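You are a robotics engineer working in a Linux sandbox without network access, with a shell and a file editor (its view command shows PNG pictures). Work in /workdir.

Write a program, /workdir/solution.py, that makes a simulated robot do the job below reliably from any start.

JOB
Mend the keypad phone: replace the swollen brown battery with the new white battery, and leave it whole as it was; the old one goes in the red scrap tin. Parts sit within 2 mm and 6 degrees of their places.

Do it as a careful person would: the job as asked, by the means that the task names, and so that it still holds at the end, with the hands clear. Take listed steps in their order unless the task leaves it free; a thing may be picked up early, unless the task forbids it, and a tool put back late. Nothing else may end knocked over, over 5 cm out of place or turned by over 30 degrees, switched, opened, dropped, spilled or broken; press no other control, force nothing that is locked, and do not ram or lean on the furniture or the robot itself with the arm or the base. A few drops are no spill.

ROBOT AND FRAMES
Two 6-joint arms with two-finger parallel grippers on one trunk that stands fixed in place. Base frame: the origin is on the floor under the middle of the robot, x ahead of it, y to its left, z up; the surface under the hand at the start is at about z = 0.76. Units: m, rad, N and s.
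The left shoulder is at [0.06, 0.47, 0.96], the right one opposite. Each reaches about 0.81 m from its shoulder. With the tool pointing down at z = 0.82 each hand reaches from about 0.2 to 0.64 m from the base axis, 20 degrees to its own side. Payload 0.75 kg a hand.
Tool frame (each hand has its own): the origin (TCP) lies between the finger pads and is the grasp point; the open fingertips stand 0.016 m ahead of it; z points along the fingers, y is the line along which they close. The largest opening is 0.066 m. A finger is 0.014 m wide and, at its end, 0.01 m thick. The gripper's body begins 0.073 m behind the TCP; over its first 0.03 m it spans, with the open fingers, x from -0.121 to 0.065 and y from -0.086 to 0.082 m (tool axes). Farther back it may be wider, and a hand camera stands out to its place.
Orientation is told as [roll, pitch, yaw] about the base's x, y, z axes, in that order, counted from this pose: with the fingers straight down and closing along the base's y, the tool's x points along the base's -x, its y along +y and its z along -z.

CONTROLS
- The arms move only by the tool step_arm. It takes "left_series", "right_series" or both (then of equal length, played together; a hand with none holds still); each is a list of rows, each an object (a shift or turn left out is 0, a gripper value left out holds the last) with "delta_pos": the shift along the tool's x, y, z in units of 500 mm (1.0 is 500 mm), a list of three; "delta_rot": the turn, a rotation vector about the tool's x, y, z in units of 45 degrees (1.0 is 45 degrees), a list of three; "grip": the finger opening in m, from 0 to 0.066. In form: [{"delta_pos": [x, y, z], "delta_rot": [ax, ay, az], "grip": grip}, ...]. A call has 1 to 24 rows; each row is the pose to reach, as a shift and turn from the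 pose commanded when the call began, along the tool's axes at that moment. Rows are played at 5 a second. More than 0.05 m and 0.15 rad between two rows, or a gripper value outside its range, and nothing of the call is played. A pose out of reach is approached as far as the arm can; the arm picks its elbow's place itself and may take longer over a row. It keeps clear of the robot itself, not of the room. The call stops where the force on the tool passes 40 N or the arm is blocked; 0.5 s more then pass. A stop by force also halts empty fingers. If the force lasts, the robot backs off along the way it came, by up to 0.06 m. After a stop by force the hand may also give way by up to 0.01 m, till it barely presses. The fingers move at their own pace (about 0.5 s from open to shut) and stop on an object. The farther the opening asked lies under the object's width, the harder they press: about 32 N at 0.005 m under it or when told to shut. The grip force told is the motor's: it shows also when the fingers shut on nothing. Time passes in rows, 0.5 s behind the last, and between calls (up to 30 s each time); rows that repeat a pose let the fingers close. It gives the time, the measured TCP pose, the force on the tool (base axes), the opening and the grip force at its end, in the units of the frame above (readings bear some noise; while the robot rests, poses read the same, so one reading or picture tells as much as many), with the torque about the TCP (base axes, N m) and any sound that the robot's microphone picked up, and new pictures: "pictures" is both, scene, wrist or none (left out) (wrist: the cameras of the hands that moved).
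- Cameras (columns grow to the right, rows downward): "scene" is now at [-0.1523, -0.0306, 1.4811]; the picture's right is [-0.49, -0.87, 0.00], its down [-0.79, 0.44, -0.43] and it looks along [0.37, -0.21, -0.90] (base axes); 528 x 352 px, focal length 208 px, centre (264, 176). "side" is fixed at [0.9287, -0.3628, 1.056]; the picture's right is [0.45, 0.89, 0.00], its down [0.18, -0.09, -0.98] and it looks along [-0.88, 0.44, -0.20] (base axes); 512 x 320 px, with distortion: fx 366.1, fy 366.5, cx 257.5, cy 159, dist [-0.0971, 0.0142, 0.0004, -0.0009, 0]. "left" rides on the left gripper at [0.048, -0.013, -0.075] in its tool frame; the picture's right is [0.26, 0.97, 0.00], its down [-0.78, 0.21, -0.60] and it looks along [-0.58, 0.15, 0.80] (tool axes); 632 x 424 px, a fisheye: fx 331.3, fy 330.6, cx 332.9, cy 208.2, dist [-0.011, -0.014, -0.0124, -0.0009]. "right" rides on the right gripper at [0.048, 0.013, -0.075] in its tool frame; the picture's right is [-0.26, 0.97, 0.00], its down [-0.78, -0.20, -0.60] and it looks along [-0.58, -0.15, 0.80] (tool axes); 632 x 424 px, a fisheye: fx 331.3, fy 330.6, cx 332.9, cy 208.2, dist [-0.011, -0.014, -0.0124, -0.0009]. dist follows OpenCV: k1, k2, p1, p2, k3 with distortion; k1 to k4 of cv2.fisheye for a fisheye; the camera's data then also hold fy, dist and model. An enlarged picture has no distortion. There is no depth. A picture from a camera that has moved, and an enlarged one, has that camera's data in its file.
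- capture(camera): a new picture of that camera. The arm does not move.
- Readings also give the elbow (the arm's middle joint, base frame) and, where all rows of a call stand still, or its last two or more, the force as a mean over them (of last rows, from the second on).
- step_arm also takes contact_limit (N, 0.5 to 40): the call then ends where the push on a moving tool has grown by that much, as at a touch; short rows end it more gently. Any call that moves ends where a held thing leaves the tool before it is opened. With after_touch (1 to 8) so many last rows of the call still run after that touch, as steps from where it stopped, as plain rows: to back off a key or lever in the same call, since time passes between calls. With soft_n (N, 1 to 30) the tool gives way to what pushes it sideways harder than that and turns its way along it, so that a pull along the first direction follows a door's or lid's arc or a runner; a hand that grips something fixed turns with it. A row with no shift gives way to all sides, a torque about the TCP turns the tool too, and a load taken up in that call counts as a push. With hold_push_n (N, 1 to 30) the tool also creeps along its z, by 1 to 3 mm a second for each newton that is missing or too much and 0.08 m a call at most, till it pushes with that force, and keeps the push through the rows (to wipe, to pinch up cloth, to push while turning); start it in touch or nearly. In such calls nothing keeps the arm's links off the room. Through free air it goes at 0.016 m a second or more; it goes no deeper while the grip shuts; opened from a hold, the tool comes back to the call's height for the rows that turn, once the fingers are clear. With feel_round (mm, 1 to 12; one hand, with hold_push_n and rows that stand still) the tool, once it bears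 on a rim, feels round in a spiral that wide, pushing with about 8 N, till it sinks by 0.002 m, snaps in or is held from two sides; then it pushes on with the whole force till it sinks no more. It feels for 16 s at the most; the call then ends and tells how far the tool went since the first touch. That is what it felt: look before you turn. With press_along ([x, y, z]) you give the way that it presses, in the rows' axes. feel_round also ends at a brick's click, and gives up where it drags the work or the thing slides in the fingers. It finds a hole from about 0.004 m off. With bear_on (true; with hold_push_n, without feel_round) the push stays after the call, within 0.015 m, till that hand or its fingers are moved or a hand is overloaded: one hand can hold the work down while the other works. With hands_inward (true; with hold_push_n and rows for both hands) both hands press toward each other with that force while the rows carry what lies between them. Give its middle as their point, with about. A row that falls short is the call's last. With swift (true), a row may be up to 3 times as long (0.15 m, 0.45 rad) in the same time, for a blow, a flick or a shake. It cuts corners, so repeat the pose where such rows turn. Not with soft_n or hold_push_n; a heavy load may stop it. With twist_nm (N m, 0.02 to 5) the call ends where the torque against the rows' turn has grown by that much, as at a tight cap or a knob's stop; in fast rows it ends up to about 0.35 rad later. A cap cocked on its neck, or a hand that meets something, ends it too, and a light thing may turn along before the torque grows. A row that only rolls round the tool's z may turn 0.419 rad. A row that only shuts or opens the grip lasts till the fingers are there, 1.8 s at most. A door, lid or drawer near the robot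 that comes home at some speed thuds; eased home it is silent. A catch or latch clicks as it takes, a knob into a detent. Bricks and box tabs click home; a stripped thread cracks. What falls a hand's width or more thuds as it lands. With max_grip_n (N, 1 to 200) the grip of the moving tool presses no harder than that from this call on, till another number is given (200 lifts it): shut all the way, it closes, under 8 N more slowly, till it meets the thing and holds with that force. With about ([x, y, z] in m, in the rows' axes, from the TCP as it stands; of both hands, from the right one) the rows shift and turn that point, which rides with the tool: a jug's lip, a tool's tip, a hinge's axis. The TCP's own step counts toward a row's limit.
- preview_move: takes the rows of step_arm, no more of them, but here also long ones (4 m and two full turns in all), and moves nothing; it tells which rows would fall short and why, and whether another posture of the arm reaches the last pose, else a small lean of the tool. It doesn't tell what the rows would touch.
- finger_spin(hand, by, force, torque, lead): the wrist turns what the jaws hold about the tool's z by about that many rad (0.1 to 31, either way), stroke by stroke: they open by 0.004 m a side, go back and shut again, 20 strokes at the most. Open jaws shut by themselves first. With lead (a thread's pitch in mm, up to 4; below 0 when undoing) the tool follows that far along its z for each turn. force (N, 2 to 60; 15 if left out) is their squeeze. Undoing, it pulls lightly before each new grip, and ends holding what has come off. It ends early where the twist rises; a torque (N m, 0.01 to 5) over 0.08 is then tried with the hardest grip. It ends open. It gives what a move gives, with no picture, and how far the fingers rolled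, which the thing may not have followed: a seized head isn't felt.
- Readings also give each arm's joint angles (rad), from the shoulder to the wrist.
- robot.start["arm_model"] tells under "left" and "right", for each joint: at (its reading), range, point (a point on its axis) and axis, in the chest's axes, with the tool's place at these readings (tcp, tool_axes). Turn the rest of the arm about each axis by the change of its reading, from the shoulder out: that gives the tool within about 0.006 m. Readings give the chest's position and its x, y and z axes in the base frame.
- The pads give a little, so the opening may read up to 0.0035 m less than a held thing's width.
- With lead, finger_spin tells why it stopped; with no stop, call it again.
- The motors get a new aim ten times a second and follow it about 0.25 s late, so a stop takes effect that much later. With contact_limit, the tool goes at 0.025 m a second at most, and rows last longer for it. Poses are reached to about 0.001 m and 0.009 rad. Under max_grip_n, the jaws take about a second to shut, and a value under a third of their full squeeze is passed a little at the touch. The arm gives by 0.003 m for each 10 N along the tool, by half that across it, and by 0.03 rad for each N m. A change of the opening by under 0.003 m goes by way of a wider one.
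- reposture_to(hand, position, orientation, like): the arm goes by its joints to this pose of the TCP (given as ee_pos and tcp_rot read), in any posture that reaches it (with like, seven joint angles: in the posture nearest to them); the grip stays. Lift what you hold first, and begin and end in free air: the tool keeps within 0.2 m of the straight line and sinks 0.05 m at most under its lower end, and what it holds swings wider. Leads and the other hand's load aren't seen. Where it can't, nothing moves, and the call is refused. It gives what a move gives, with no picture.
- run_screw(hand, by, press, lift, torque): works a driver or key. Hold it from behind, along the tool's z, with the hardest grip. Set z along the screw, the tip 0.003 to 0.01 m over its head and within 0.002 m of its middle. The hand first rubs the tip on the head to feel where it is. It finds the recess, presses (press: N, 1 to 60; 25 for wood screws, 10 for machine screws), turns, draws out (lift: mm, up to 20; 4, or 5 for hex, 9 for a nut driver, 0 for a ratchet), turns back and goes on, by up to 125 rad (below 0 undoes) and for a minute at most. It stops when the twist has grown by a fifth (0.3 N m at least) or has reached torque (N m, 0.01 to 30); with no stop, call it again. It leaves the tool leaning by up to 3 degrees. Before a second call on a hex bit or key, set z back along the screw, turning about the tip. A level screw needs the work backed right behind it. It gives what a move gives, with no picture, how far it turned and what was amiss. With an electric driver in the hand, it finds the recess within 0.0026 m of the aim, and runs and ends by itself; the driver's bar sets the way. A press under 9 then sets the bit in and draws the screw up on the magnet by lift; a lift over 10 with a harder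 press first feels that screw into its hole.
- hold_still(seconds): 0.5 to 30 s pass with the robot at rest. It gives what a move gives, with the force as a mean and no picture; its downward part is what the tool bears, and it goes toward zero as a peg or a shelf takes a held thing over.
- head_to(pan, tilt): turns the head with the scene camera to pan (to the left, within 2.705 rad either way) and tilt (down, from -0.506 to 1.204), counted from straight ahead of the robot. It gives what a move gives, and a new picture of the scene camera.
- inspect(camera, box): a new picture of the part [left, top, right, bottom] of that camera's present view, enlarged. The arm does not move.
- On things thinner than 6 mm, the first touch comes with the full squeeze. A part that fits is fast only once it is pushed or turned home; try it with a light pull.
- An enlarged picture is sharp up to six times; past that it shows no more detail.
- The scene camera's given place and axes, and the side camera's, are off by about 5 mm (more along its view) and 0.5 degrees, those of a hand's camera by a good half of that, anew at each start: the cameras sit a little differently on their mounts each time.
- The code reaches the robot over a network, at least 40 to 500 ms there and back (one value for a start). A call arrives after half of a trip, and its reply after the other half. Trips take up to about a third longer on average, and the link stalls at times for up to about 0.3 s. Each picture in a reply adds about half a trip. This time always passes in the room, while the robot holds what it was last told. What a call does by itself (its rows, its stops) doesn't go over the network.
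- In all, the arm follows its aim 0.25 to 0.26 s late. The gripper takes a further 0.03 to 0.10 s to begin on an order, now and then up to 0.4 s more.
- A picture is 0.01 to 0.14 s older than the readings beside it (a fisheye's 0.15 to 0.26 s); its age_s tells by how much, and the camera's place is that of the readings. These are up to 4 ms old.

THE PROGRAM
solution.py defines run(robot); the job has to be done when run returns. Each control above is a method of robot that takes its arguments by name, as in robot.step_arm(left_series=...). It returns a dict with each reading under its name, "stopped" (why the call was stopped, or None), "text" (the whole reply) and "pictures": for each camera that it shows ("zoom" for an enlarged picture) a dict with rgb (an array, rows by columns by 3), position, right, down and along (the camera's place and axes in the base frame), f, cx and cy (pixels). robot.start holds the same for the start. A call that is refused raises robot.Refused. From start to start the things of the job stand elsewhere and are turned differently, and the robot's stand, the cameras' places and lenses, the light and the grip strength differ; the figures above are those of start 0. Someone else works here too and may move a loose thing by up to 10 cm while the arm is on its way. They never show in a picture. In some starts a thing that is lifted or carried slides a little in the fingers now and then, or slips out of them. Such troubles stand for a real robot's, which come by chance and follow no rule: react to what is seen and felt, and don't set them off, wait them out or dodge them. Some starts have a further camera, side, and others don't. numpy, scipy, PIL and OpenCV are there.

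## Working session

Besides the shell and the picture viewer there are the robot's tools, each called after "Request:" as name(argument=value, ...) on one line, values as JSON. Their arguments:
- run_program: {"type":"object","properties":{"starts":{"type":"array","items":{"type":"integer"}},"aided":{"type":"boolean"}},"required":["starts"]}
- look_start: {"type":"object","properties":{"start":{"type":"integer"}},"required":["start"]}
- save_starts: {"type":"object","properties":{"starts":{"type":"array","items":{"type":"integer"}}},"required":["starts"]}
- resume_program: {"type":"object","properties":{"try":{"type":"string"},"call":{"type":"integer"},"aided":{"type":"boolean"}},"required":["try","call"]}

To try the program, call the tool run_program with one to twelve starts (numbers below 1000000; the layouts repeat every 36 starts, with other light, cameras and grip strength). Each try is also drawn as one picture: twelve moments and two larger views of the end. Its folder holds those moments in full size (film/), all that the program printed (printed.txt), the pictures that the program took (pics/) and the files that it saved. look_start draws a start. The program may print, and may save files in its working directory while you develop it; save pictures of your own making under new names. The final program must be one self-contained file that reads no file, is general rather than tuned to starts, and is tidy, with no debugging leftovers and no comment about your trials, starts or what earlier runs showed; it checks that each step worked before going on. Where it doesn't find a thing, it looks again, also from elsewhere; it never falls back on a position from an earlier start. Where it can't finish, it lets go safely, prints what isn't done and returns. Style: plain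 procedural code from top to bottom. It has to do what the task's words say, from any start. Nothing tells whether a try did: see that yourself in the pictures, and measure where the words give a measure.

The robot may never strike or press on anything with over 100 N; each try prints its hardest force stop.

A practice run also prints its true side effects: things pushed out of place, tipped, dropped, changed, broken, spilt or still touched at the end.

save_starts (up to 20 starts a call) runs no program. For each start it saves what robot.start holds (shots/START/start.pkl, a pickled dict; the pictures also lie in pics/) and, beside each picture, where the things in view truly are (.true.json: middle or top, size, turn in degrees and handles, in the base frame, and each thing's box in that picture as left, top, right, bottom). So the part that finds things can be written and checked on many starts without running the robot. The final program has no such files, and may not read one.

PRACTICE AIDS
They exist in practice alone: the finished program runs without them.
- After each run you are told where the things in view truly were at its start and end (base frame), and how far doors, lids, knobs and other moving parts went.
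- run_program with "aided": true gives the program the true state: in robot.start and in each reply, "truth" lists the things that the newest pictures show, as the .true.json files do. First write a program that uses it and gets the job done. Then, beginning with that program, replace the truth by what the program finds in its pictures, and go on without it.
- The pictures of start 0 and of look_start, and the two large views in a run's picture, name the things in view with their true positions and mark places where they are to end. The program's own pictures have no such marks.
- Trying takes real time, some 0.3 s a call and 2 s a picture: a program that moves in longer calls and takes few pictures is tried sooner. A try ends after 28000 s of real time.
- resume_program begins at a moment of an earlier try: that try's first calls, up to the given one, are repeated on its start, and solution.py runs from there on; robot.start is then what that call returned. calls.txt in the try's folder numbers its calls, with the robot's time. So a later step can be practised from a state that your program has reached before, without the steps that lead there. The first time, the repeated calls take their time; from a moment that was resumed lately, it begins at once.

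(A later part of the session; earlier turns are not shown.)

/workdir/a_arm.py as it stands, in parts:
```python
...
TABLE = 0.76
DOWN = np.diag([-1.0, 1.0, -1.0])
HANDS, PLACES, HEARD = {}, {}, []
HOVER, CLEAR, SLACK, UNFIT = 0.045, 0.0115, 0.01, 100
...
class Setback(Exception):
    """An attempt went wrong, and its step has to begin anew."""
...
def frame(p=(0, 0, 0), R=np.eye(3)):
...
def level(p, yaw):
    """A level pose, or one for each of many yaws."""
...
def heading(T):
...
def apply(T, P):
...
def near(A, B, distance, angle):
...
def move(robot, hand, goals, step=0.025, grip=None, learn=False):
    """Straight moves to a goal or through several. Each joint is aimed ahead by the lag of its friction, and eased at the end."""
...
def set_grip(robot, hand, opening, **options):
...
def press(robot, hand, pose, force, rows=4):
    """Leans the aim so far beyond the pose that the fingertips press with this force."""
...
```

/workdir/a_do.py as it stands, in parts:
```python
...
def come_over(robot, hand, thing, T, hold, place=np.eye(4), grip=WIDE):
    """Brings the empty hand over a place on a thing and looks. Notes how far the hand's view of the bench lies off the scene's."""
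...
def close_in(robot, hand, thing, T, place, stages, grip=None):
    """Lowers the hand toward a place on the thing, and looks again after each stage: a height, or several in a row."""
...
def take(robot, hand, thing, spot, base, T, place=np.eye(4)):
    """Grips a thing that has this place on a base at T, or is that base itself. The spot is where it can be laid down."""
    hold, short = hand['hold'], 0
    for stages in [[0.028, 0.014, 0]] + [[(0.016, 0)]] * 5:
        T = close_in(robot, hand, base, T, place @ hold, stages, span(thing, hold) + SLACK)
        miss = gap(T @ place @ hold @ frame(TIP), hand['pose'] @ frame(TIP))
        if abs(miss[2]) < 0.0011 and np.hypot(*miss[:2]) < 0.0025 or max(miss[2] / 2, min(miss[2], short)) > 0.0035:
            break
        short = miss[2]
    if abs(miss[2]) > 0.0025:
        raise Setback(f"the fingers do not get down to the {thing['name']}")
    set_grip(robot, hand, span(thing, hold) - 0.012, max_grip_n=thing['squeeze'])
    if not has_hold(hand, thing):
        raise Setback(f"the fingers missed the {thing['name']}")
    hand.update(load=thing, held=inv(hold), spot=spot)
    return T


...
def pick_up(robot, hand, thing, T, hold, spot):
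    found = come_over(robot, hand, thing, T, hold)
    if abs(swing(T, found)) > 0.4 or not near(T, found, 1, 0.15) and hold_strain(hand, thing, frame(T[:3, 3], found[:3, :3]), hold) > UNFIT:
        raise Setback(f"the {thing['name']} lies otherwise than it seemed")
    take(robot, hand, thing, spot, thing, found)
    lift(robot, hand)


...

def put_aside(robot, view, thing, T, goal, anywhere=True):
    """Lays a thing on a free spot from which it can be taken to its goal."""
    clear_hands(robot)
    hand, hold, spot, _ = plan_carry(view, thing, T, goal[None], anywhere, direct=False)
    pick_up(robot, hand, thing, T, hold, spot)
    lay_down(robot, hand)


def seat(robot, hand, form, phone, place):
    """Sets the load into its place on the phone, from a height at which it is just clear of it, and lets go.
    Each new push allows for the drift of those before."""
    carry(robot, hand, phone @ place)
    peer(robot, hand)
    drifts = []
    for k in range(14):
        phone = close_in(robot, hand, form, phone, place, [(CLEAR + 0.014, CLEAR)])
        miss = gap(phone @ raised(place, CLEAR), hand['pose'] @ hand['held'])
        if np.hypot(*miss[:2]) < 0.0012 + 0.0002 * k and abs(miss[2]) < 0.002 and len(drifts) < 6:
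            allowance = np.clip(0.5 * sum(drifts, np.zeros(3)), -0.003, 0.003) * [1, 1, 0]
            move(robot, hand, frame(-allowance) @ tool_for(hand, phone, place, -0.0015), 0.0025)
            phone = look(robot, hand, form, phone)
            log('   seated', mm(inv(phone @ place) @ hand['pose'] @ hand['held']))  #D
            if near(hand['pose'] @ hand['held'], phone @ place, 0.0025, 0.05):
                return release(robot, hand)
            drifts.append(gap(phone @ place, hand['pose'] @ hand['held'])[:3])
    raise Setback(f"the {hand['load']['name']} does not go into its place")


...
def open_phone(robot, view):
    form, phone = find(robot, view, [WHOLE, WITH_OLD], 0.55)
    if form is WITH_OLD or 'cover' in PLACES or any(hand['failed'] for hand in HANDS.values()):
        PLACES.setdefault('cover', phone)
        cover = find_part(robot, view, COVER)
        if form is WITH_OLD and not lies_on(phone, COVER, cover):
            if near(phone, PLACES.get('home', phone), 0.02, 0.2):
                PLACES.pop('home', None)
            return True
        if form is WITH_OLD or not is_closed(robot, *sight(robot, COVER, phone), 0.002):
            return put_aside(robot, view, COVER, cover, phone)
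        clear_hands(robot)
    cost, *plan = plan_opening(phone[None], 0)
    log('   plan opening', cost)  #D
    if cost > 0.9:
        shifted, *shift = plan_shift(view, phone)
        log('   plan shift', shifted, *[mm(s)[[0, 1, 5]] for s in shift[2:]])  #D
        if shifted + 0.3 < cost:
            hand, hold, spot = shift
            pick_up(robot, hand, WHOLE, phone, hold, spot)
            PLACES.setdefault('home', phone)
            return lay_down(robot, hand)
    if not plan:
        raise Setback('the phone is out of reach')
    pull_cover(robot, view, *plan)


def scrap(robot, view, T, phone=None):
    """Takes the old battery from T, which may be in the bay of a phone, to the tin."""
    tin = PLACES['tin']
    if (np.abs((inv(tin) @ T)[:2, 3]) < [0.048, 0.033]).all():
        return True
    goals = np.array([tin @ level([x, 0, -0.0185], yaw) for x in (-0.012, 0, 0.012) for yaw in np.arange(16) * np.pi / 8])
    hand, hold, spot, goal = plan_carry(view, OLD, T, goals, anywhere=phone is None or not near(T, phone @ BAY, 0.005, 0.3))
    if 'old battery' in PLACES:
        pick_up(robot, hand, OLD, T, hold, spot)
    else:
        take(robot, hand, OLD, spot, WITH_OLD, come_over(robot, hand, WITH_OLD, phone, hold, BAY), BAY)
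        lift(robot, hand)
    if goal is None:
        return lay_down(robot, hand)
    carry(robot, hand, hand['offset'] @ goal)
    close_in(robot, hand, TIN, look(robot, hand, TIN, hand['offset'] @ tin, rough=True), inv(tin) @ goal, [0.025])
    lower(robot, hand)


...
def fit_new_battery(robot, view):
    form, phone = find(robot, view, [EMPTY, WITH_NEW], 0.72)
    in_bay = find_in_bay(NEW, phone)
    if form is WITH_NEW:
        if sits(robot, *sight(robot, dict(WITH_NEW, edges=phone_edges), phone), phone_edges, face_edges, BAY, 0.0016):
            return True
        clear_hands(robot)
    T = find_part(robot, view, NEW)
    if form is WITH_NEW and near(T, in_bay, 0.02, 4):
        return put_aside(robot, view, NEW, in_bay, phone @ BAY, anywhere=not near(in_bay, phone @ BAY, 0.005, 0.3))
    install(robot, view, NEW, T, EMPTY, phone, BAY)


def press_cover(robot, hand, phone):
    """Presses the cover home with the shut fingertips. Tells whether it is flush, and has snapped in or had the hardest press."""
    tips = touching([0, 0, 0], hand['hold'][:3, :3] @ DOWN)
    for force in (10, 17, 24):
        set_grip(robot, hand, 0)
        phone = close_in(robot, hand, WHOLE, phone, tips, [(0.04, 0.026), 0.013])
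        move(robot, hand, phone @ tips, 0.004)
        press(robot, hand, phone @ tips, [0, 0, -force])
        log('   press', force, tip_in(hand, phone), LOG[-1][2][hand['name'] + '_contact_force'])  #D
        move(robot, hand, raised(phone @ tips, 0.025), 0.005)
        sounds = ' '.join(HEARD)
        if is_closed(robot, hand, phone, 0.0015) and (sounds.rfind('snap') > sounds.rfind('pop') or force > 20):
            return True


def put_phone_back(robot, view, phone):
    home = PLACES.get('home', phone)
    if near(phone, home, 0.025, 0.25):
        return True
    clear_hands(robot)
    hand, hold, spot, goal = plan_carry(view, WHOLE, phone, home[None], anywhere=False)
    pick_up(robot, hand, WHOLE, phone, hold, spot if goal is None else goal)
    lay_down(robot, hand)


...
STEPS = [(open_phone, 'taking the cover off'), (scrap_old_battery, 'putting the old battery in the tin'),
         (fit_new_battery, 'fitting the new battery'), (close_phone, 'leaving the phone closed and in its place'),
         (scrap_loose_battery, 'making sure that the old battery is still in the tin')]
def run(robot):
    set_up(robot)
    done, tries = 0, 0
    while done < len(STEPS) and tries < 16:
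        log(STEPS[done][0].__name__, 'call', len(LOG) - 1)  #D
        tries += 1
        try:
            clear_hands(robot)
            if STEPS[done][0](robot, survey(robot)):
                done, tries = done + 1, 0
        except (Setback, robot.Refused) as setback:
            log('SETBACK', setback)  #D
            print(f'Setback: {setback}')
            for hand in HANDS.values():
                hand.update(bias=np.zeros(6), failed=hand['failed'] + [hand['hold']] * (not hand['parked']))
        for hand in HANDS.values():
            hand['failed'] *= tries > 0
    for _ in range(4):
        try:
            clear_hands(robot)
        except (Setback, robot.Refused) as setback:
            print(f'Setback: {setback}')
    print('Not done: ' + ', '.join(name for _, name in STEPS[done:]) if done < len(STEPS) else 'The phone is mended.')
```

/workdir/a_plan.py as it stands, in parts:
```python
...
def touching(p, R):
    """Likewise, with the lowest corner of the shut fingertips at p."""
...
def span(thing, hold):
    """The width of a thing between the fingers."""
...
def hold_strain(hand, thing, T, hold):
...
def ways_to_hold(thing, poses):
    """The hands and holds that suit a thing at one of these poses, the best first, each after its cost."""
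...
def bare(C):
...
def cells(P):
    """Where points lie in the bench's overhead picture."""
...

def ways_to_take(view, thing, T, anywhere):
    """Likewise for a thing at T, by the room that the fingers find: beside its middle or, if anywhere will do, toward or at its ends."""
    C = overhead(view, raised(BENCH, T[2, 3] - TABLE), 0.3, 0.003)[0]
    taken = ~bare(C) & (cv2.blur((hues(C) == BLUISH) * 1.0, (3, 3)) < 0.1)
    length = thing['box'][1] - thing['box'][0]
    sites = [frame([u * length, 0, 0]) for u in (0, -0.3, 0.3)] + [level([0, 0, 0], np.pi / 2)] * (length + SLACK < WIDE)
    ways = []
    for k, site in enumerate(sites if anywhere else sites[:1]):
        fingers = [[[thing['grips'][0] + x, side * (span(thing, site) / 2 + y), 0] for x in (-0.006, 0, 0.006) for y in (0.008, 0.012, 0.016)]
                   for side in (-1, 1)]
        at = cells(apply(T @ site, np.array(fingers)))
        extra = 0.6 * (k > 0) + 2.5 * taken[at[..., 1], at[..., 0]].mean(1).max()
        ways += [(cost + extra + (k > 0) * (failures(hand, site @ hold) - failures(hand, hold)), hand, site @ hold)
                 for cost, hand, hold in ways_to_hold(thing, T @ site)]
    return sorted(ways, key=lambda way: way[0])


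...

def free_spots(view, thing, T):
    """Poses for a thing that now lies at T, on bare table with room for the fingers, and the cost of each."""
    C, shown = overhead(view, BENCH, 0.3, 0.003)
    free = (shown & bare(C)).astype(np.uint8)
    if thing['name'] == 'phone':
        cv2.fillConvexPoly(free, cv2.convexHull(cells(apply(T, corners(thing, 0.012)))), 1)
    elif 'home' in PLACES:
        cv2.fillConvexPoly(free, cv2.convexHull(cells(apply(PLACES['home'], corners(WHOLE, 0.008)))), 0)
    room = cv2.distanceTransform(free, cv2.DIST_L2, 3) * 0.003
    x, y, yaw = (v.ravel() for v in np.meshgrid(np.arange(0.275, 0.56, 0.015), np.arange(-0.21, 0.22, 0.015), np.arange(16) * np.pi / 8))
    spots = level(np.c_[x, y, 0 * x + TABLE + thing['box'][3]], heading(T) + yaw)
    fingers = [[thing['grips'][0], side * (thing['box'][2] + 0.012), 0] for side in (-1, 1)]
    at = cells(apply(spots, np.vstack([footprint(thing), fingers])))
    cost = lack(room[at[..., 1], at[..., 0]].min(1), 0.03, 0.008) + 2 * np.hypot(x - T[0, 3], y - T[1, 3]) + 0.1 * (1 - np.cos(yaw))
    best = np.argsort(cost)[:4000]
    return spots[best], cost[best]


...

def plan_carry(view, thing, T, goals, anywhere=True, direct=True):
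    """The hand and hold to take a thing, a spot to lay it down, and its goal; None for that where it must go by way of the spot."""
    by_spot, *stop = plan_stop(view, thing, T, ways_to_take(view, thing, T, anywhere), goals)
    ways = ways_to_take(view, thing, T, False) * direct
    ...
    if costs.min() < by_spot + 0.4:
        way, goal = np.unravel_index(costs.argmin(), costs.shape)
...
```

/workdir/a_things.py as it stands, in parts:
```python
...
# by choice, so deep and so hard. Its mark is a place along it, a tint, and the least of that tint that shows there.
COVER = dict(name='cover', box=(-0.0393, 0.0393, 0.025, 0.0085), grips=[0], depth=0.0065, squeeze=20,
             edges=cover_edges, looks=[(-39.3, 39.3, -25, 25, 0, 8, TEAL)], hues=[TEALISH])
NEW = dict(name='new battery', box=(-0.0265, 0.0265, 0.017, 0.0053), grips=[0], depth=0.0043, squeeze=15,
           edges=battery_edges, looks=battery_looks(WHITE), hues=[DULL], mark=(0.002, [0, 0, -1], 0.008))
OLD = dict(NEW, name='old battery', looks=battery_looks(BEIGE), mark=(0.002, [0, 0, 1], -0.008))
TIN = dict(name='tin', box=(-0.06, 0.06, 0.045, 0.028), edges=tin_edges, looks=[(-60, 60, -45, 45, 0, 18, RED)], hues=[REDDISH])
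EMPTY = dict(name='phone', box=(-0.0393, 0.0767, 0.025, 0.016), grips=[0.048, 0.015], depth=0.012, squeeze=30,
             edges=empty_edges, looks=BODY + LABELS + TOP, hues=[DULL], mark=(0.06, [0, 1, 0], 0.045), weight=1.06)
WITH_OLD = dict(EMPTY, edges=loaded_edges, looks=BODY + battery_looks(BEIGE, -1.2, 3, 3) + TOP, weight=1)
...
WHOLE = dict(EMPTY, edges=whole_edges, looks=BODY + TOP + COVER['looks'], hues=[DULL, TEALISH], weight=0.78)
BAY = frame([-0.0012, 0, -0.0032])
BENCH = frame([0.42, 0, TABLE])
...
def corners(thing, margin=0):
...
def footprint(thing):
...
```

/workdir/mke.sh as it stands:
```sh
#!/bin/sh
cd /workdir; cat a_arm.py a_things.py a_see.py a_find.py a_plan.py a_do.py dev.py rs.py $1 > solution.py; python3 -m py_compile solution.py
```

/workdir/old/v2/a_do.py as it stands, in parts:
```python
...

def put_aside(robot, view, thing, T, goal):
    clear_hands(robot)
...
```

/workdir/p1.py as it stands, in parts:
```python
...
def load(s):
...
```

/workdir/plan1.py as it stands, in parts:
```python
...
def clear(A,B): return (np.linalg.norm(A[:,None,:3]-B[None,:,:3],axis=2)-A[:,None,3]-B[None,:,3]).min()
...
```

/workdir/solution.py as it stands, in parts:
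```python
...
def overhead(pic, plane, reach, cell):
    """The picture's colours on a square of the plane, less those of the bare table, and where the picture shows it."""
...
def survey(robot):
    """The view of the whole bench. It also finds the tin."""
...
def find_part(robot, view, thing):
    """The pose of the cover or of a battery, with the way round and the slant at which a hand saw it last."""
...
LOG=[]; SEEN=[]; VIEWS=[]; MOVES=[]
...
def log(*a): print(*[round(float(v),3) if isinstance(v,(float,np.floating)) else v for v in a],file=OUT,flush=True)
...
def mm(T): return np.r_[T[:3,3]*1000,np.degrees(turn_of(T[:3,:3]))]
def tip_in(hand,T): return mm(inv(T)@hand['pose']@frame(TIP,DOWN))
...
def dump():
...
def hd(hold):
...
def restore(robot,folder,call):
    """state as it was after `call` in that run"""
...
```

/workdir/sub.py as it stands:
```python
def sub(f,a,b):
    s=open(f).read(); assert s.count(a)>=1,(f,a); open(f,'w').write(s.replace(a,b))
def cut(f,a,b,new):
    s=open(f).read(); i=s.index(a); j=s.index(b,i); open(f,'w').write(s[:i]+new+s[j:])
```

```bash
cd /workdir && python3 - <<'E'
from sub import *
sub('a_arm.py',"HANDS, PLACES, HEARD = {}, {}, []","HANDS, PLACES, HEARD, MISSED = {}, {}, [], []")
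sub('a_things.py',"depth=0.0065, squeeze=20,\n","depth=0.0065, squeeze=20, loose=True,\n")
sub('a_things.py',"depth=0.0043, squeeze=15,\n","depth=0.0043, squeeze=15, loose=True,\n")
sub('a_things.py',"depth=0.012, squeeze=30,\n","depth=0.012, squeeze=30, loose=False,\n")
f='a_plan.py'
sub(f,'''def ways_to_take(view, thing, T, anywhere):
    """Likewise for a thing at T, by the room that the fingers find: beside its middle or, if anywhere will do, toward or at its ends."""''','''def ways_to_take(view, thing, T, anywhere):
    """Likewise for a thing at T, by the room that the fingers find: beside its middle or, if anywhere will do, toward or at its ends."""''')
cut(f,'def free_spots','    x, y, yaw = ','''def room_on_bench(view, thing, T, margin, is_free):
    """How far each cell of the bench lies from the nearest thing, with the place of a thing at T counted as free or as taken."""
    C, shown = overhead(view, BENCH, 0.3, 0.003)
    free = (shown & bare(C)).astype(np.uint8)
    if T is not None:
        cv2.fillConvexPoly(free, cv2.convexHull(cells(apply(T, corners(thing, margin)))), int(is_free))
    return cv2.distanceTransform(free, cv2.DIST_L2, 3) * 0.003


def free_spots(view, thing, T):
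    """Poses for a thing that now lies at T, on bare table with room for the fingers, and the cost of each."""
    if thing['name'] == 'phone':
        room = room_on_bench(view, thing, T, 0.012, True)
    else:
        room = room_on_bench(view, WHOLE, PLACES.get('home'), 0.008, False)
''')
sub(f,"def plan_carry(view, thing, T, goals, anywhere=True, direct=True):","def plan_carry(view, thing, T, goals, direct=True):")
sub(f,"ways_to_take(view, thing, T, anywhere), goals)","ways_to_take(view, thing, T, thing['loose']), goals)")
s=open(f).read()
s+='''

def plan_drag(view, thing, T):
    """A hand, hold and goal to slide a thing a little way over bare table."""
    room = room_on_bench(view, thing, T, 0.004, True)
    shifts = 0.05 * level([0, 0, 0], np.arange(16) * np.pi / 8)[:, :3, 0]
    goals = level([*T[:2, 3], TABLE + thing['box'][3]] + shifts, np.full(16, heading(T)))
    at = cells(apply(goals, footprint(thing)) - np.multiply.outer([0, 0.4], shifts)[:, :, None])
    costs = 10 * np.exp(-room[at[..., 1], at[..., 0]] / 0.008).mean((0, 2))
    for _, hand, hold in ways_to_hold(thing, T):
        return hand, hold, goals[(costs + hold_strain(hand, thing, goals, hold)).argmin()]
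    raise Setback(f"the {thing['name']} is out of reach")
'''
open(f,'w').write(s)
f='a_do.py'
cut(f,"        if abs(miss[2]) < 0.0011 and","    set_grip(robot, hand, span(thing, hold) - 0.012",'''        short = (short + miss[2]) * (miss[2] > 0.0011)
        if abs(miss[2]) < 0.0011 and np.hypot(*miss[:2]) < 0.0025 or short > 0.0075:
            break
    if abs(miss[2]) > min(0.0036, thing['depth'] - 0.0018):
        raise Setback(f"the fingers do not get down to the {thing['name']}")
''')
sub(f,'''    take(robot, hand, thing, spot, thing, found)
''','''    MISSED.extend([thing] * thing['loose'])
    take(robot, hand, thing, spot, thing, found)
    MISSED.clear()
''')
sub(f,"def put_aside(robot, view, thing, T, goal, anywhere=True):","def put_aside(robot, view, thing, T, goal):")
sub(f,"goal[None], anywhere, direct=False)","goal[None], direct=False)")
sub(f,'''def seat(robot''','''def touch(robot, hand, thing, T):
    """Sets the shut fingertips on the middle of a thing. Gives its pose, and the tool's in its frame."""
    tips = touching([0, 0, 0], hand['hold'][:3, :3] @ DOWN)
    set_grip(robot, hand, 0)
    T = close_in(robot, hand, thing, T, tips, [(0.04, 0.026), 0.013])
    move(robot, hand, T @ tips, 0.004)
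    return T, tips


def drag(robot, view, thing):
    """Slides a part that the fingers cannot get round to where they have more room."""
    T = find_part(robot, view, thing)
    hand, hold, goal = plan_drag(view, thing, T)
    found = come_over(robot, hand, thing, T, hold)
    log('   drag', hand['name'], hd(hold), mm(T), mm(goal), mm(found))  #D
    found, tips = touch(robot, hand, thing, found)
    press(robot, hand, found @ tips, [0, 0, -8])
    log('   pressed', tip_in(hand, found), LOG[-1][2][hand['name'] + '_contact_force'])  #D
    press(robot, hand, hand['offset'] @ goal @ tips, [0, 0, -8], 16)
    log('   dragged', tip_in(hand, hand['offset'] @ goal), LOG[-1][2][hand['name'] + '_contact_force'])  #D
    PLACES[thing['name']] = goal


def seat(robot''')
sub(f,'''    tips = touching([0, 0, 0], hand['hold'][:3, :3] @ DOWN)
    for force in (10, 17, 24):
        set_grip(robot, hand, 0)
        phone = close_in(robot, hand, WHOLE, phone, tips, [(0.04, 0.026), 0.013])
        move(robot, hand, phone @ tips, 0.004)
''','''    for force in (10, 17, 24):
        phone, tips = touch(robot, hand, WHOLE, phone)
''')
sub(f,'''    hand, hold, spot, goal = plan_carry(view, OLD, T, goals, anywhere=phone is None or not near(T, phone @ BAY, 0.005, 0.3))
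    if 'old battery' in PLACES:
        pick_up(robot, hand, OLD, T, hold, spot)
''','''    battery = OLD if phone is None else dict(OLD, loose=not near(T, phone @ BAY, 0.005, 0.3))
    hand, hold, spot, goal = plan_carry(view, battery, T, goals)
    if 'old battery' in PLACES:
        pick_up(robot, hand, battery, T, hold, spot)
''')
sub(f,"put_aside(robot, view, NEW, in_bay, phone @ BAY, anywhere=not near(in_bay, phone @ BAY, 0.005, 0.3))","put_aside(robot, view, dict(NEW, loose=not near(in_bay, phone @ BAY, 0.005, 0.3)), in_bay, phone @ BAY)")
sub(f,"home[None], anywhere=False)","home[None])")
sub(f,'''            if STEPS[done][0](robot, survey(robot)):
''','''            if len(MISSED) > 1:
                drag(robot, survey(robot), MISSED.pop())
            elif STEPS[done][0](robot, survey(robot)):
''')
E
cat > e33.py <<'E'
# practice only: goes on from a moment of an earlier try at which a part lay out of the fingers' reach
def run(robot):
    global set_up, STEPS
    clock=robot.start['clock']
    for folder,call,step in (('041_start48',136,0),('041_start52',222,3),('041_start41',131,0),('041_start51',206,3)):
        old=pickle.load(open('/workdir/runs/%s/log.pkl'%folder,'rb'))
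        if np.abs(np.array(old[call][2]['left_joint angles']+old[call][2]['right_joint angles'])-(robot.start['left_joint angles']+robot.start['right_joint angles'])).max()<0.08: break
    log('resuming',folder)
    rec,old,S=restore(robot,folder,call)
    set_up=lambda r:None; STEPS=STEPS[step:step+1]; MISSED.extend([COVER]*2)
    try: job(rec)
    finally: dump()
E
./mke.sh e33.py; grep -n "anywhere" solution.py | cut -c1-120
```

```text
824:def ways_to_take(view, thing, T, anywhere):
825:    """Likewise for a thing at T, by the room that the fingers find: beside its middle or, if anywhere will do, towa
831:    for k, site in enumerate(sites if anywhere else sites[:1]):
```

Request:
resume_program(try="041_start48", call=136, aided=true)

```text
start 48: the program crashed; ended at 277 s after 0 calls; force stops 0; side effects: kp rest is still touched; picture: runs/042_start48/film.png
truly, at the start (base frame, m): black keypad phone middle [0.471, -0.179, 0.768], turned -64.0 degrees; new white battery middle [0.436, -0.1, 0.763], turned -38.0 degrees; teal battery cover middle [0.454, -0.187, 0.772], turned -64.0 degrees; tin top [0.31, -0.144, 0.764], turned -1.0 degrees; battery rest middle [0.318, 0.05, 0.766], turned -91.0 degrees; red scrap tin middle [0.31, -0.144, 0.774], turned -1.0 degrees; charging board middle [0.6, -0.01, 0.763], turned -86.0 degrees; power bank button middle [0.664, -0.145, 0.779], slid to -0.0 (shut 0.0, open 0.002); soldering iron power button middle [0.675, -0.215, 0.796], slid to -0.0 (shut 0.0, open 0.002); charger power button middle [0.727, -0.032, 0.785], slid to -0.0 (shut 0.0, open 0.002); cordless soldering iron middle [0.742, -0.215, 0.786], turned 0.0 degrees; soldering iron rest middle [0.724, -0.215, 0.774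], turned 0.0 degrees
truly, at the end (base frame, m): black keypad phone middle [0.42, 0.029, 0.768], turned -17.0 degrees; new white battery middle [0.45, -0.192, 0.763], turned -37.0 degrees; teal battery cover middle [0.386, 0.034, 0.773], turned -7.0 degrees; swollen brown battery middle [0.414, 0.009, 0.77], turned -16.0 degrees; tin top [0.31, -0.144, 0.764], turned -1.0 degrees; battery rest middle [0.318, 0.05, 0.766], turned -91.0 degrees; red scrap tin middle [0.31, -0.144, 0.774], turned -1.0 degrees; charging board middle [0.6, -0.01, 0.763], turned -86.0 degrees; power bank button middle [0.664, -0.145, 0.779], slid to -0.0 (shut 0.0, open 0.002); red opened phone middle [0.585, 0.32, 0.764], turned -90.0 degrees; charger power button middle [0.727, -0.032, 0.785], slid to -0.0 (shut 0.0, open 0.002); hot plate dial middle [0.735, 0.172, 0.788], turned to -50.0 degrees (shut -50.0, open 50.0); soldering iron power button middle [0.675, -0.215, 0.796], slid to -0.0 (shut 0.0, open 0.002); battery charger middle [0.775, 0.0, 0.774], turned -90.0 degrees; wireless power bank middle [0.745, -0.12, 0.769], turned -90.0 degrees; charger lid middle [0.787, 0.001, 0.793], turned to -0.0 degrees (shut 0.0, open 105.0)
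truly, parts that move: power bank button slides from 0 (shut) to 2 (open) mm: -0 at the start, -0 to -0 on the way, -0 at the end; soldering iron power button slides from 0 (shut) to 2 (open) mm: -0 at the start, -0 to -0 on the way, -0 at the end; charger power button slides from 0 (shut) to 2 (open) mm: -0 at the start, -0 to -0 on the way, -0 at the end; charger lid turns from 0 (shut) to 105 (open) degrees: -0 at the start, -0 to -0 on the way, -0 at the end; hot plate dial turns from -50 (shut) to 50 (open) degrees: -50 at the start, -50 to -50 on the way, -50 at the end
Traceback (most recent call last):
  File "solution.py", line 1361, in run
    clock=robot.start['clock']
          ~~~~~~~~~~~^^^^^^^^^
KeyError: 'clock'
```

```bash
cd /workdir && sed -i "/clock=robot.start/d" e33.py && ./mke.sh e33.py
```

```text
(no output)
```

Request:
resume_program(try="041_start48", call=136, aided=true)

```text
start 48: the program crashed; ended at 277 s after 0 calls; force stops 0; side effects: kp rest is still touched; picture: runs/043_start48/film.png
truly, at the start (base frame, m): black keypad phone middle [0.471, -0.179, 0.768], turned -64.0 degrees; new white battery middle [0.436, -0.1, 0.763], turned -38.0 degrees; teal battery cover middle [0.454, -0.187, 0.772], turned -64.0 degrees; tin top [0.31, -0.144, 0.764], turned -1.0 degrees; battery rest middle [0.318, 0.05, 0.766], turned -91.0 degrees; red scrap tin middle [0.31, -0.144, 0.774], turned -1.0 degrees; charging board middle [0.6, -0.01, 0.763], turned -86.0 degrees; power bank button middle [0.664, -0.145, 0.779], slid to -0.0 (shut 0.0, open 0.002); soldering iron power button middle [0.675, -0.215, 0.796], slid to -0.0 (shut 0.0, open 0.002); charger power button middle [0.727, -0.032, 0.785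], slid to -0.0 (shut 0.0, open 0.002); cordless soldering iron middle [0.742, -0.215, 0.786], turned 0.0 degrees; soldering iron rest middle [0.724, -0.215, 0.774], turned 0.0 degrees
truly, at the end (base frame, m): black keypad phone middle [0.42, 0.029, 0.768], turned -17.0 degrees; new white battery middle [0.45, -0.192, 0.763], turned -37.0 degrees; teal battery cover middle [0.386, 0.034, 0.773], turned -7.0 degrees; swollen brown battery middle [0.414, 0.009, 0.77], turned -16.0 degrees; tin top [0.31, -0.144, 0.764], turned -1.0 degrees; battery rest middle [0.318, 0.05, 0.766], turned -91.0 degrees; red scrap tin middle [0.31, -0.144, 0.774], turned -1.0 degrees; charging board middle [0.6, -0.01, 0.763], turned -86.0 degrees; power bank button middle [0.664, -0.145, 0.779], slid to -0.0 (shut 0.0, open 0.002); red opened phone middle [0.585, 0.32, 0.764], turned -90.0 degrees; charger power button middle [0.727, -0.032, 0.785], slid to -0.0 (shut 0.0, open 0.002); hot plate dial middle [0.735, 0.172, 0.788], turned to -50.0 degrees (shut -50.0, open 50.0); soldering iron power button middle [0.675, -0.215, 0.796], slid to -0.0 (shut 0.0, open 0.002); battery charger middle [0.775, 0.0, 0.774], turned -90.0 degrees; wireless power bank middle [0.745, -0.12, 0.769], turned -90.0 degrees; charger lid middle [0.787, 0.001, 0.793], turned to -0.0 degrees (shut 0.0, open 105.0)
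truly, parts that move: power bank button slides from 0 (shut) to 2 (open) mm: -0 at the start, -0 to -0 on the way, -0 at the end; soldering iron power button slides from 0 (shut) to 2 (open) mm: -0 at the start, -0 to -0 on the way, -0 at the end; charger power button slides from 0 (shut) to 2 (open) mm: -0 at the start, -0 to -0 on the way, -0 at the end; hot plate dial turns from -50 (shut) to 50 (open) degrees: -50 at the start, -50 to -50 on the way, -50 at the end; charger lid turns from 0 (shut) to 105 (open) degrees: -0 at the start, -0 to -0 on the way, -0 at the end
Traceback (most recent call last):
  File "solution.py", line 1363, in run
    if np.abs(np.array(old[call][2]['left_joint angles']+old[call][2]['right_joint angles'])-(robot.start['left_joint angles']+robot.start['right_joint angles'])).max()<0.08: break
                       ~~~~~~~~~~~~^^^^^^^^^^^^^^^^^^^^^
KeyError: 'left_joint angles'
```

```bash
cd /workdir && sed -i "s/48',136/48',135/; s/52',222/52',221/; s/41',131/41',130/; s/51',206/51',205/" e33.py && ./mke.sh e33.py; for p in "48 135" "52 221" "41 130" "51 205"; do set -- $p; grep "^$2 " runs/041_start$1/calls.txt; done
```

```text
135 279.0 s step_arm
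221 528.5 s step_arm
130 267.1 s step_arm
205 510.0 s step_arm
```

Request:
resume_program(try="041_start48", call=135, aided=true)

```text
start 48: the program ran to its end; ended at 445 s after 75 calls; force stops 0; side effects: none; picture: runs/044_start48/film.png
truly, at the start (base frame, m): black keypad phone middle [0.471, -0.179, 0.768], turned -64.0 degrees; new white battery middle [0.436, -0.1, 0.763], turned -38.0 degrees; teal battery cover middle [0.454, -0.187, 0.772], turned -64.0 degrees; tin top [0.31, -0.144, 0.764], turned -1.0 degrees; battery rest middle [0.318, 0.05, 0.766], turned -91.0 degrees; red scrap tin middle [0.31, -0.144, 0.774], turned -1.0 degrees; charging board middle [0.6, -0.01, 0.763], turned -86.0 degrees; power bank button middle [0.664, -0.145, 0.779], slid to -0.0 (shut 0.0, open 0.002); soldering iron power button middle [0.675, -0.215, 0.796], slid to -0.0 (shut 0.0, open 0.002); charger power button middle [0.727, -0.032, 0.785], slid to -0.0 (shut 0.0, open 0.002); cordless soldering iron middle [0.742, -0.215, 0.786], turned 0.0 degrees; soldering iron rest middle [0.724, -0.215, 0.774], turned 0.0 degrees
truly, at the end (base frame, m): black keypad phone middle [0.411, 0.111, 0.768], turned -6.0 degrees; new white battery middle [0.45, -0.192, 0.763], turned -37.0 degrees; teal battery cover middle [0.292, 0.196, 0.764], turned -20.0 degrees; swollen brown battery middle [0.409, 0.091, 0.77], turned -6.0 degrees; tin top [0.31, -0.144, 0.764], turned -1.0 degrees; red scrap tin middle [0.31, -0.144, 0.774], turned -1.0 degrees; red opened phone middle [0.585, 0.32, 0.764], turned -90.0 degrees; battery rest middle [0.308, 0.054, 0.766], turned -82.0 degrees; soldering iron power button middle [0.675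, -0.215, 0.796], slid to -0.0 (shut 0.0, open 0.002)
truly, parts that move: power bank button slides from 0 (shut) to 2 (open) mm: -0 at the start, -0 to -0 on the way, -0 at the end; soldering iron power button slides from 0 (shut) to 2 (open) mm: -0 at the start, -0 to -0 on the way, -0 at the end; charger power button slides from 0 (shut) to 2 (open) mm: -0 at the start, -0 to -0 on the way, -0 at the end; charger lid turns from 0 (shut) to 105 (open) degrees: -0 at the start, -0 to -0 on the way, -0 at the end; hot plate dial turns from -50 (shut) to 50 (open) degrees: -50 at the start, -50 to -50 on the way, -50 at the end
Setback: the fingers do not get down to the cover
The phone is mended.
```

```bash
cd /workdir && grep -v "spy\|TIN\|truth red\|truth new\|truth swo" runs/044_start48/out.txt | cut -c1-190
```

```text
resuming 041_start48
open_phone call 0
      truth black keypad phone [0.42, 0.029, 0.768] 73.0 0
      truth teal battery cover [0.386, 0.034, 0.773] 83.0 22
   seen 0 call 7 COVER 0.798 d [ 5.63 -0.65  7.94 -2.17  0.88 -0.66]
   drag left n+0.15 [383.95  30.34 768.5  -16.06 -11.68  86.59] [383.95  80.34 768.5    0.     0.    87.  ] [382.45  36.37 776.02 -18.36 -12.71  85.64]
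   seen 1 call 10 COVER 0.85 d [ 1.53  0.35 -0.62 -0.   -0.21  0.2 ]
   close left (0.04, 0.026) [-2.59 -1.4  -5.38  0.29  0.26 -0.47]
   seen 2 call 12 COVER 0.8 d [-0.77 -1.68  0.68 -0.01  0.02  0.3 ]
   seen 3 call 12 COVER 0.817 d [-0.9  -1.64  1.13 -0.09 -0.9   0.39]
   close left 0.013 [ 0.25  1.26 -3.22  0.08 -0.01  0.1 ]
   pressed [-6.02  1.25  0.34 -0.1   8.63 -0.28] [3.7, -4.3, 14.4]
   dragged [-11.12   6.36  -1.33   0.1    9.02  -0.75] [-6.4, -0.8, 10.8]
open_phone call 15
      truth black keypad phone [0.426, 0.071, 0.768] 80.0 0
      truth teal battery cover [0.387, 0.075, 0.772] 91.0 20
   plan cover stop 3.225 left n+0.15 [320.  165.   67.5]
   seen 4 call 22 COVER 0.919 d [  2.54   3.05   8.5  -18.06   1.92   4.82]
   seen 5 call 24 COVER 0.847 d [ 3.29 -0.63 -1.47 -0.31 -0.24 -0.04]
   close left 0.028 [-3.06 -2.02 -3.7  -0.06  0.8  -0.06]
   seen 6 call 26 COVER 0.855 d [-0.03 -0.3  -0.07 -0.08 -0.21  0.16]
   close left 0.014 [ 0.54  0.7  -2.17 -0.13  0.26 -0.09]
   seen 7 call 28 COVER 0.839 d [ 0.15  0.11 -0.38 -0.1  -0.24 -0.23]
   close left 0 [-0.02 -1.74  7.92 -0.85 -0.24 -0.27]
SETBACK the fingers do not get down to the cover
open_phone call 28
      truth black keypad phone [0.426, 0.071, 0.768] 80.0 0
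      truth teal battery cover [0.387, 0.075, 0.772] 91.0 20
   seen 8 call 35 COVER 0.904 d [ 4.56  1.06  6.88  1.44 -1.75  4.08]
   drag left F-0.00 [386.    72.46 768.5  -16.01 -12.97  89.45] [366.87 118.66 768.5    0.     0.    90.  ] [382.82  77.22 774.53 -14.11 -12.76  93.89]
   seen 9 call 38 COVER 0.868 d [ 1.14  0.07 -0.35  0.12 -0.1  -0.11]
   close left (0.04, 0.026) [ 1.04  0.19 -1.44  0.25 -0.23 -0.09]
   seen 10 call 40 COVER 0.902 d [-0.29 -0.84  0.    0.09  0.08  0.36]
   close left 0.013 [-1.67  0.06 -2.24  0.22  0.02 -0.3 ]
   pressed [   2.15    0.8    -0.38    0.43    0.51 -179.87] [1.4, -0.4, 10.0]
   dragged [ -6.49  -0.71   0.95   1.19   1.31 179.7 ] [6.3, -11.2, 13.7]
open_phone call 43
      truth black keypad phone [0.411, 0.111, 0.768] 84.0 0
      truth teal battery cover [0.369, 0.116, 0.772] 94.0 18
   plan cover stop 3.331 left F-0.00 [290.  195.   73.5]
   seen 11 call 50 COVER 0.823 d [  0.53   2.06   7.39 -16.11   0.93   1.77]
   seen 12 call 52 COVER 0.887 d [ 4.77  0.46 -2.13  0.32  0.09  0.33]
   close left 0.028 [ 1.2  -2.28  4.1   0.56 -0.17 -0.12]
   seen 13 call 54 COVER 0.871 d [-0.39 -0.98 -0.34  0.11  0.02  0.09]
   close left 0.014 [-1.07 -0.25  1.19  0.07 -0.28 -0.06]
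   seen 14 call 56 COVER 0.831 d [ 0.52 -1.15  0.47  0.08 -0.05 -0.02]
   close left 0 [-0.23 -1.85  2.66 -0.01 -0.25 -0.38]
   seen 15 call 58 COVER 0.831 d [-0.17  0.15 -0.72  0.04 -0.07  0.  ]
   close left (0.016, 0) [ 0.37  0.09  2.4   0.14  0.05 -0.46]
   seen 16 call 60 COVER 0.855 d [-0.84 -0.53  0.95 -0.01  0.12  0.24]
   close left (0.016, 0) [ 0.63  0.    2.67 -0.17 -0.21 -0.34]
   seen 17 call 63 COVER 0.871 d [ 1.48 -0.01 -3.18 -0.81 -0.31  0.  ]
   seen 18 call 63 other 0.0 d [0. 0. 0. 0. 0. 0.]
   lag 0.008 -0.881 [-0.3, 0.6, 8.5]
   lag 0.014 4.053 [-5.2, 5.0, 13.7]
   lag 0.02 8.649 [-7.3, 6.3, 20.0]
open_phone call 69
      truth black keypad phone [0.411, 0.111, 0.768] 84.0 0
      truth teal battery cover [0.292, 0.196, 0.764] 70.0 0
```

```bash
cd /workdir && python3 - <<'E'
from sub import *
sub('a_do.py','''            if near(phone, PLACES.get('home', phone), 0.02, 0.2):
                PLACES.pop('home', None)
''','')
sub('a_plan.py',"PLACES.get('home'), 0.008, False)","PLACES.get('home'), 0.004, False)")
E
./mke.sh e33.py
```

```text
(no output)
```

Request:
resume_program(try="041_start52", call=221, aided=true)

```text
start 52: the program ran to its end; ended at 769 s after 104 calls; force stops 0; side effects: none; picture: runs/045_start52/film.png
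truly, at the start (base frame, m): black keypad phone middle [0.455, -0.02, 0.768], turned -56.0 degrees; new white battery middle [0.349, 0.199, 0.763], turned 77.0 degrees; teal battery cover middle [0.439, -0.031, 0.772], turned -56.0 degrees; tin top [0.346, -0.158, 0.764], turned -89.0 degrees; red scrap tin middle [0.346, -0.158, 0.774], turned -89.0 degrees; battery rest middle [0.334, 0.1, 0.766], turned -99.0 degrees; soldering iron power button middle [0.675, -0.165, 0.796], slid to -0.0 (shut 0.0, open 0.002); power bank button middle [0.664, -0.095, 0.779], slid to -0.0 (shut 0.0, open 0.002); cordless soldering iron middle [0.742, -0.165, 0.786], turned 0.0 degrees; charging board middle [0.6, 0.04, 0.763], turned -86.0 degrees; soldering iron rest middle [0.724, -0.165, 0.774], turned 0.0 degrees; red opened phone middle [0.585, 0.37, 0.764], turned -90.0 degrees; wireless power bank middle [0.745, -0.07, 0.769], turned -90.0 degrees
truly, at the end (base frame, m): black keypad phone middle [0.451, -0.019, 0.768], turned -53.0 degrees; new white battery middle [0.435, -0.031, 0.77], turned -53.0 degrees; teal battery cover middle [0.436, -0.03, 0.772], turned -53.0 degrees; swollen brown battery middle [0.345, -0.146, 0.767], turned 2.0 degrees; tin top [0.346, -0.158, 0.764], turned -89.0 degrees; red scrap tin middle [0.346, -0.158, 0.774], turned -89.0 degrees; battery rest middle [0.334, 0.1, 0.766], turned -99.0 degrees; red opened phone middle [0.585, 0.37, 0.764], turned -90.0 degrees
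truly, parts that move: soldering iron power button slides from 0 (shut) to 2 (open) mm: -0 at the start, -0 to -0 on the way, -0 at the end; power bank button slides from 0 (shut) to 2 (open) mm: -0 at the start, -0 to -0 on the way, -0 at the end; charger lid turns from 0 (shut) to 105 (open) degrees: -0 at the start, -0 to -0 on the way, -0 at the end; hot plate dial turns from -50 (shut) to 50 (open) degrees: -50 at the start, -50 to -50 on the way, -50 at the end; charger power button slides from 0 (shut) to 2 (open) mm: -0 at the start, -0 to -0 on the way, -0 at the end
The phone is mended.
```

```bash
cd /workdir && grep -v "spy\|TIN\|truth red\|truth new\|truth swo" runs/045_start52/out.txt | cut -c1-190 | head -40; sed -n '358,560p' runs/041_start52/out.txt | grep "seated\|truth black\|truth teal\|SETB\|plan\|call .*heard\|^close" | cut -c1-170
```

```text
resuming 041_start52
close_phone call 0
      truth black keypad phone [0.411, -0.016, 0.768] 89.0 0
      truth teal battery cover [0.347, -0.037, 0.764] 99.0 0
   seen 0 call 7 COVER 0.96 d [ 2.08  4.24 -0.98  1.15 -0.47 -0.87]
   drag left n+0.15 [351.99 -38.37 768.5   -1.6    1.39  98.54] [305.8  -19.24 768.5    0.     0.    98.55] [347.49 -36.98 767.45  -0.36   2.02  97.65]
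   seen 1 call 10 COVER 0.95 d [ 0.64 -0.43 -0.82 -0.01 -0.16 -0.03]
   close left (0.04, 0.026) [-0.41  0.14 -5.02  0.53  0.28 -0.06]
   seen 2 call 12 COVER 0.817 d [-0.09 -0.48  0.76  0.01  0.02 -0.06]
   seen 3 call 12 COVER 0.85 d [-0.13 -0.14  2.2  -4.65 -0.61 -0.25]
   close left 0.013 [-0.47  0.78 -1.82  0.16 -0.07  0.02]
   pressed [-6.17 -0.21 -0.05 -0.08  8.52  0.06] [2.4, -3.6, 15.2]
   dragged [ -4.11 -11.66  -0.81  -0.54   8.51   0.32] [10.2, -10.9, 14.9]
close_phone call 15
      truth black keypad phone [0.411, -0.016, 0.768] 89.0 0
      truth teal battery cover [0.31, -0.013, 0.764] 100.0 0
   plan cover stop 0.933 left n+0.15 [455.   105.    76.05] direct 0.60 right n-0.00
   seen 4 call 22 WITH_NEW 0.897 d [-1.22  4.87  1.81  1.25  0.63 -2.82]
   seen 5 call 24 COVER 0.968 d [ 0.57  4.61  1.59  1.47  1.17 -2.29]
   seen 6 call 26 COVER 0.96 d [ 0.85 -0.11  0.68 -0.05 -0.24  0.14]
   close right 0.028 [-0.06 -2.77 -1.62 -0.49  0.13 -0.28]
   seen 7 call 28 COVER 0.952 d [-0.58 -0.35 -0.95  0.03 -0.18 -0.06]
   close right 0.014 [-0.14 -0.76 -1.21 -0.43  0.14  0.2 ]
   seen 8 call 30 COVER 0.935 d [ 0.18 -0.19  0.29  0.13  0.2  -0.01]
   close right 0 [ 0.25 -0.38 -0.99  0.01 -0.11 -0.15]
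   seen 9 call 33 COVER 0.838 d [ 0.34 -0.18  0.73  0.11 -0.53  0.01]
   seen 10 call 33 other 0.094 d [ 0.25 -1.64  2.36 -0.25 -0.8  -1.03]
   seen 11 call 35 COVER 0.91 d [ 0.01  0.05 -0.03  0.13  0.02  0.05]
   seen 12 call 37 COVER 0.899 d [-0.    0.02  0.06 -0.07  0.04 -0.03]
   seen 13 call 37 WITH_NEW 0.95 d [-0.02 -0.82 -0.05  0.34 -0.1  -0.02]
   close right (0.025500000000000002, 0.0115) [-1.09  0.59  1.52 -0.14 -0.47 -0.01]
   seen 14 call 39 COVER 0.92 d [-0.94 -0.    0.27  0.23 -0.74  0.11]
   seen 15 call 39 WITH_NEW 0.683 d [ 1.54 -0.32  0.02  0.09 -0.06 -0.02]
   seen 16 call 39 WITH_NEW 0.8 d [ 1.38 -0.73 -0.59  0.39 -0.62  0.31]
   close right (0.025500000000000002, 0.0115) [-0.61 -2.27  1.85  0.73  0.03  0.08]
   seen 17 call 41 COVER 0.95 d [-0.02 -0.01  0.03 -0.01  0.03 -0.03]
   seen 18 call 41 WITH_NEW 1.0 d [-0.57  0.03 -0.2   0.21 -0.27  0.2 ]
   close right (0.025500000000000002, 0.0115) [ 0.09  0.19 -0.77 -0.51 -0.12 -0.08]
   call 42 step_arm heard: snap
   seen 19 call 43 COVER 0.929 d [ 0.89  0.02  0.02 -0.19  0.58 -0.03]
      truth black keypad phone [0.415, -0.012, 0.768] 89.0 0
      truth teal battery cover [0.351, -0.037, 0.764] 99.0 0
   plan cover stop 2.053 left n+0.15@24 [455.  120.   76.2] direct 1.80 left n+0.45
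   seated [-2.68 -3.04  4.17 -0.76  0.29  0.37]
   seated [ 0.44 -0.08  2.52 -0.13  0.19  0.12]
   seated [-1.53 -1.5   4.51 -0.85  0.43  0.06]
   seated [-0.91 -0.52  7.14 -0.7   0.51 -0.21]
   seated [ 1.21  0.39  2.65 -0.46  0.57 -0.1 ]
   seated [-1.42 -0.45  3.57 -0.55 -0.4   0.31]
SETBACK the cover does not go into its place
close_phone call 318
      truth black keypad phone [0.419, -0.013, 0.768] 92.0 0
      truth teal battery cover [0.468, 0.119, 0.764] 89.0 0
   plan cover stop 1.687 left n+0.15 [410.   210.    66.48] direct 1.33 left F-0.45
   call 349 step_arm heard: snap
   seated [-3.41  0.07 -0.31  0.42 -2.74  0.25]
SETBACK the phone is not where it was
close_phone call 374
      truth black keypad phone [0.316, -0.024, 0.768] 91.0 0
      truth teal battery cover [0.316, -0.043, 0.772] 92.0 0
```

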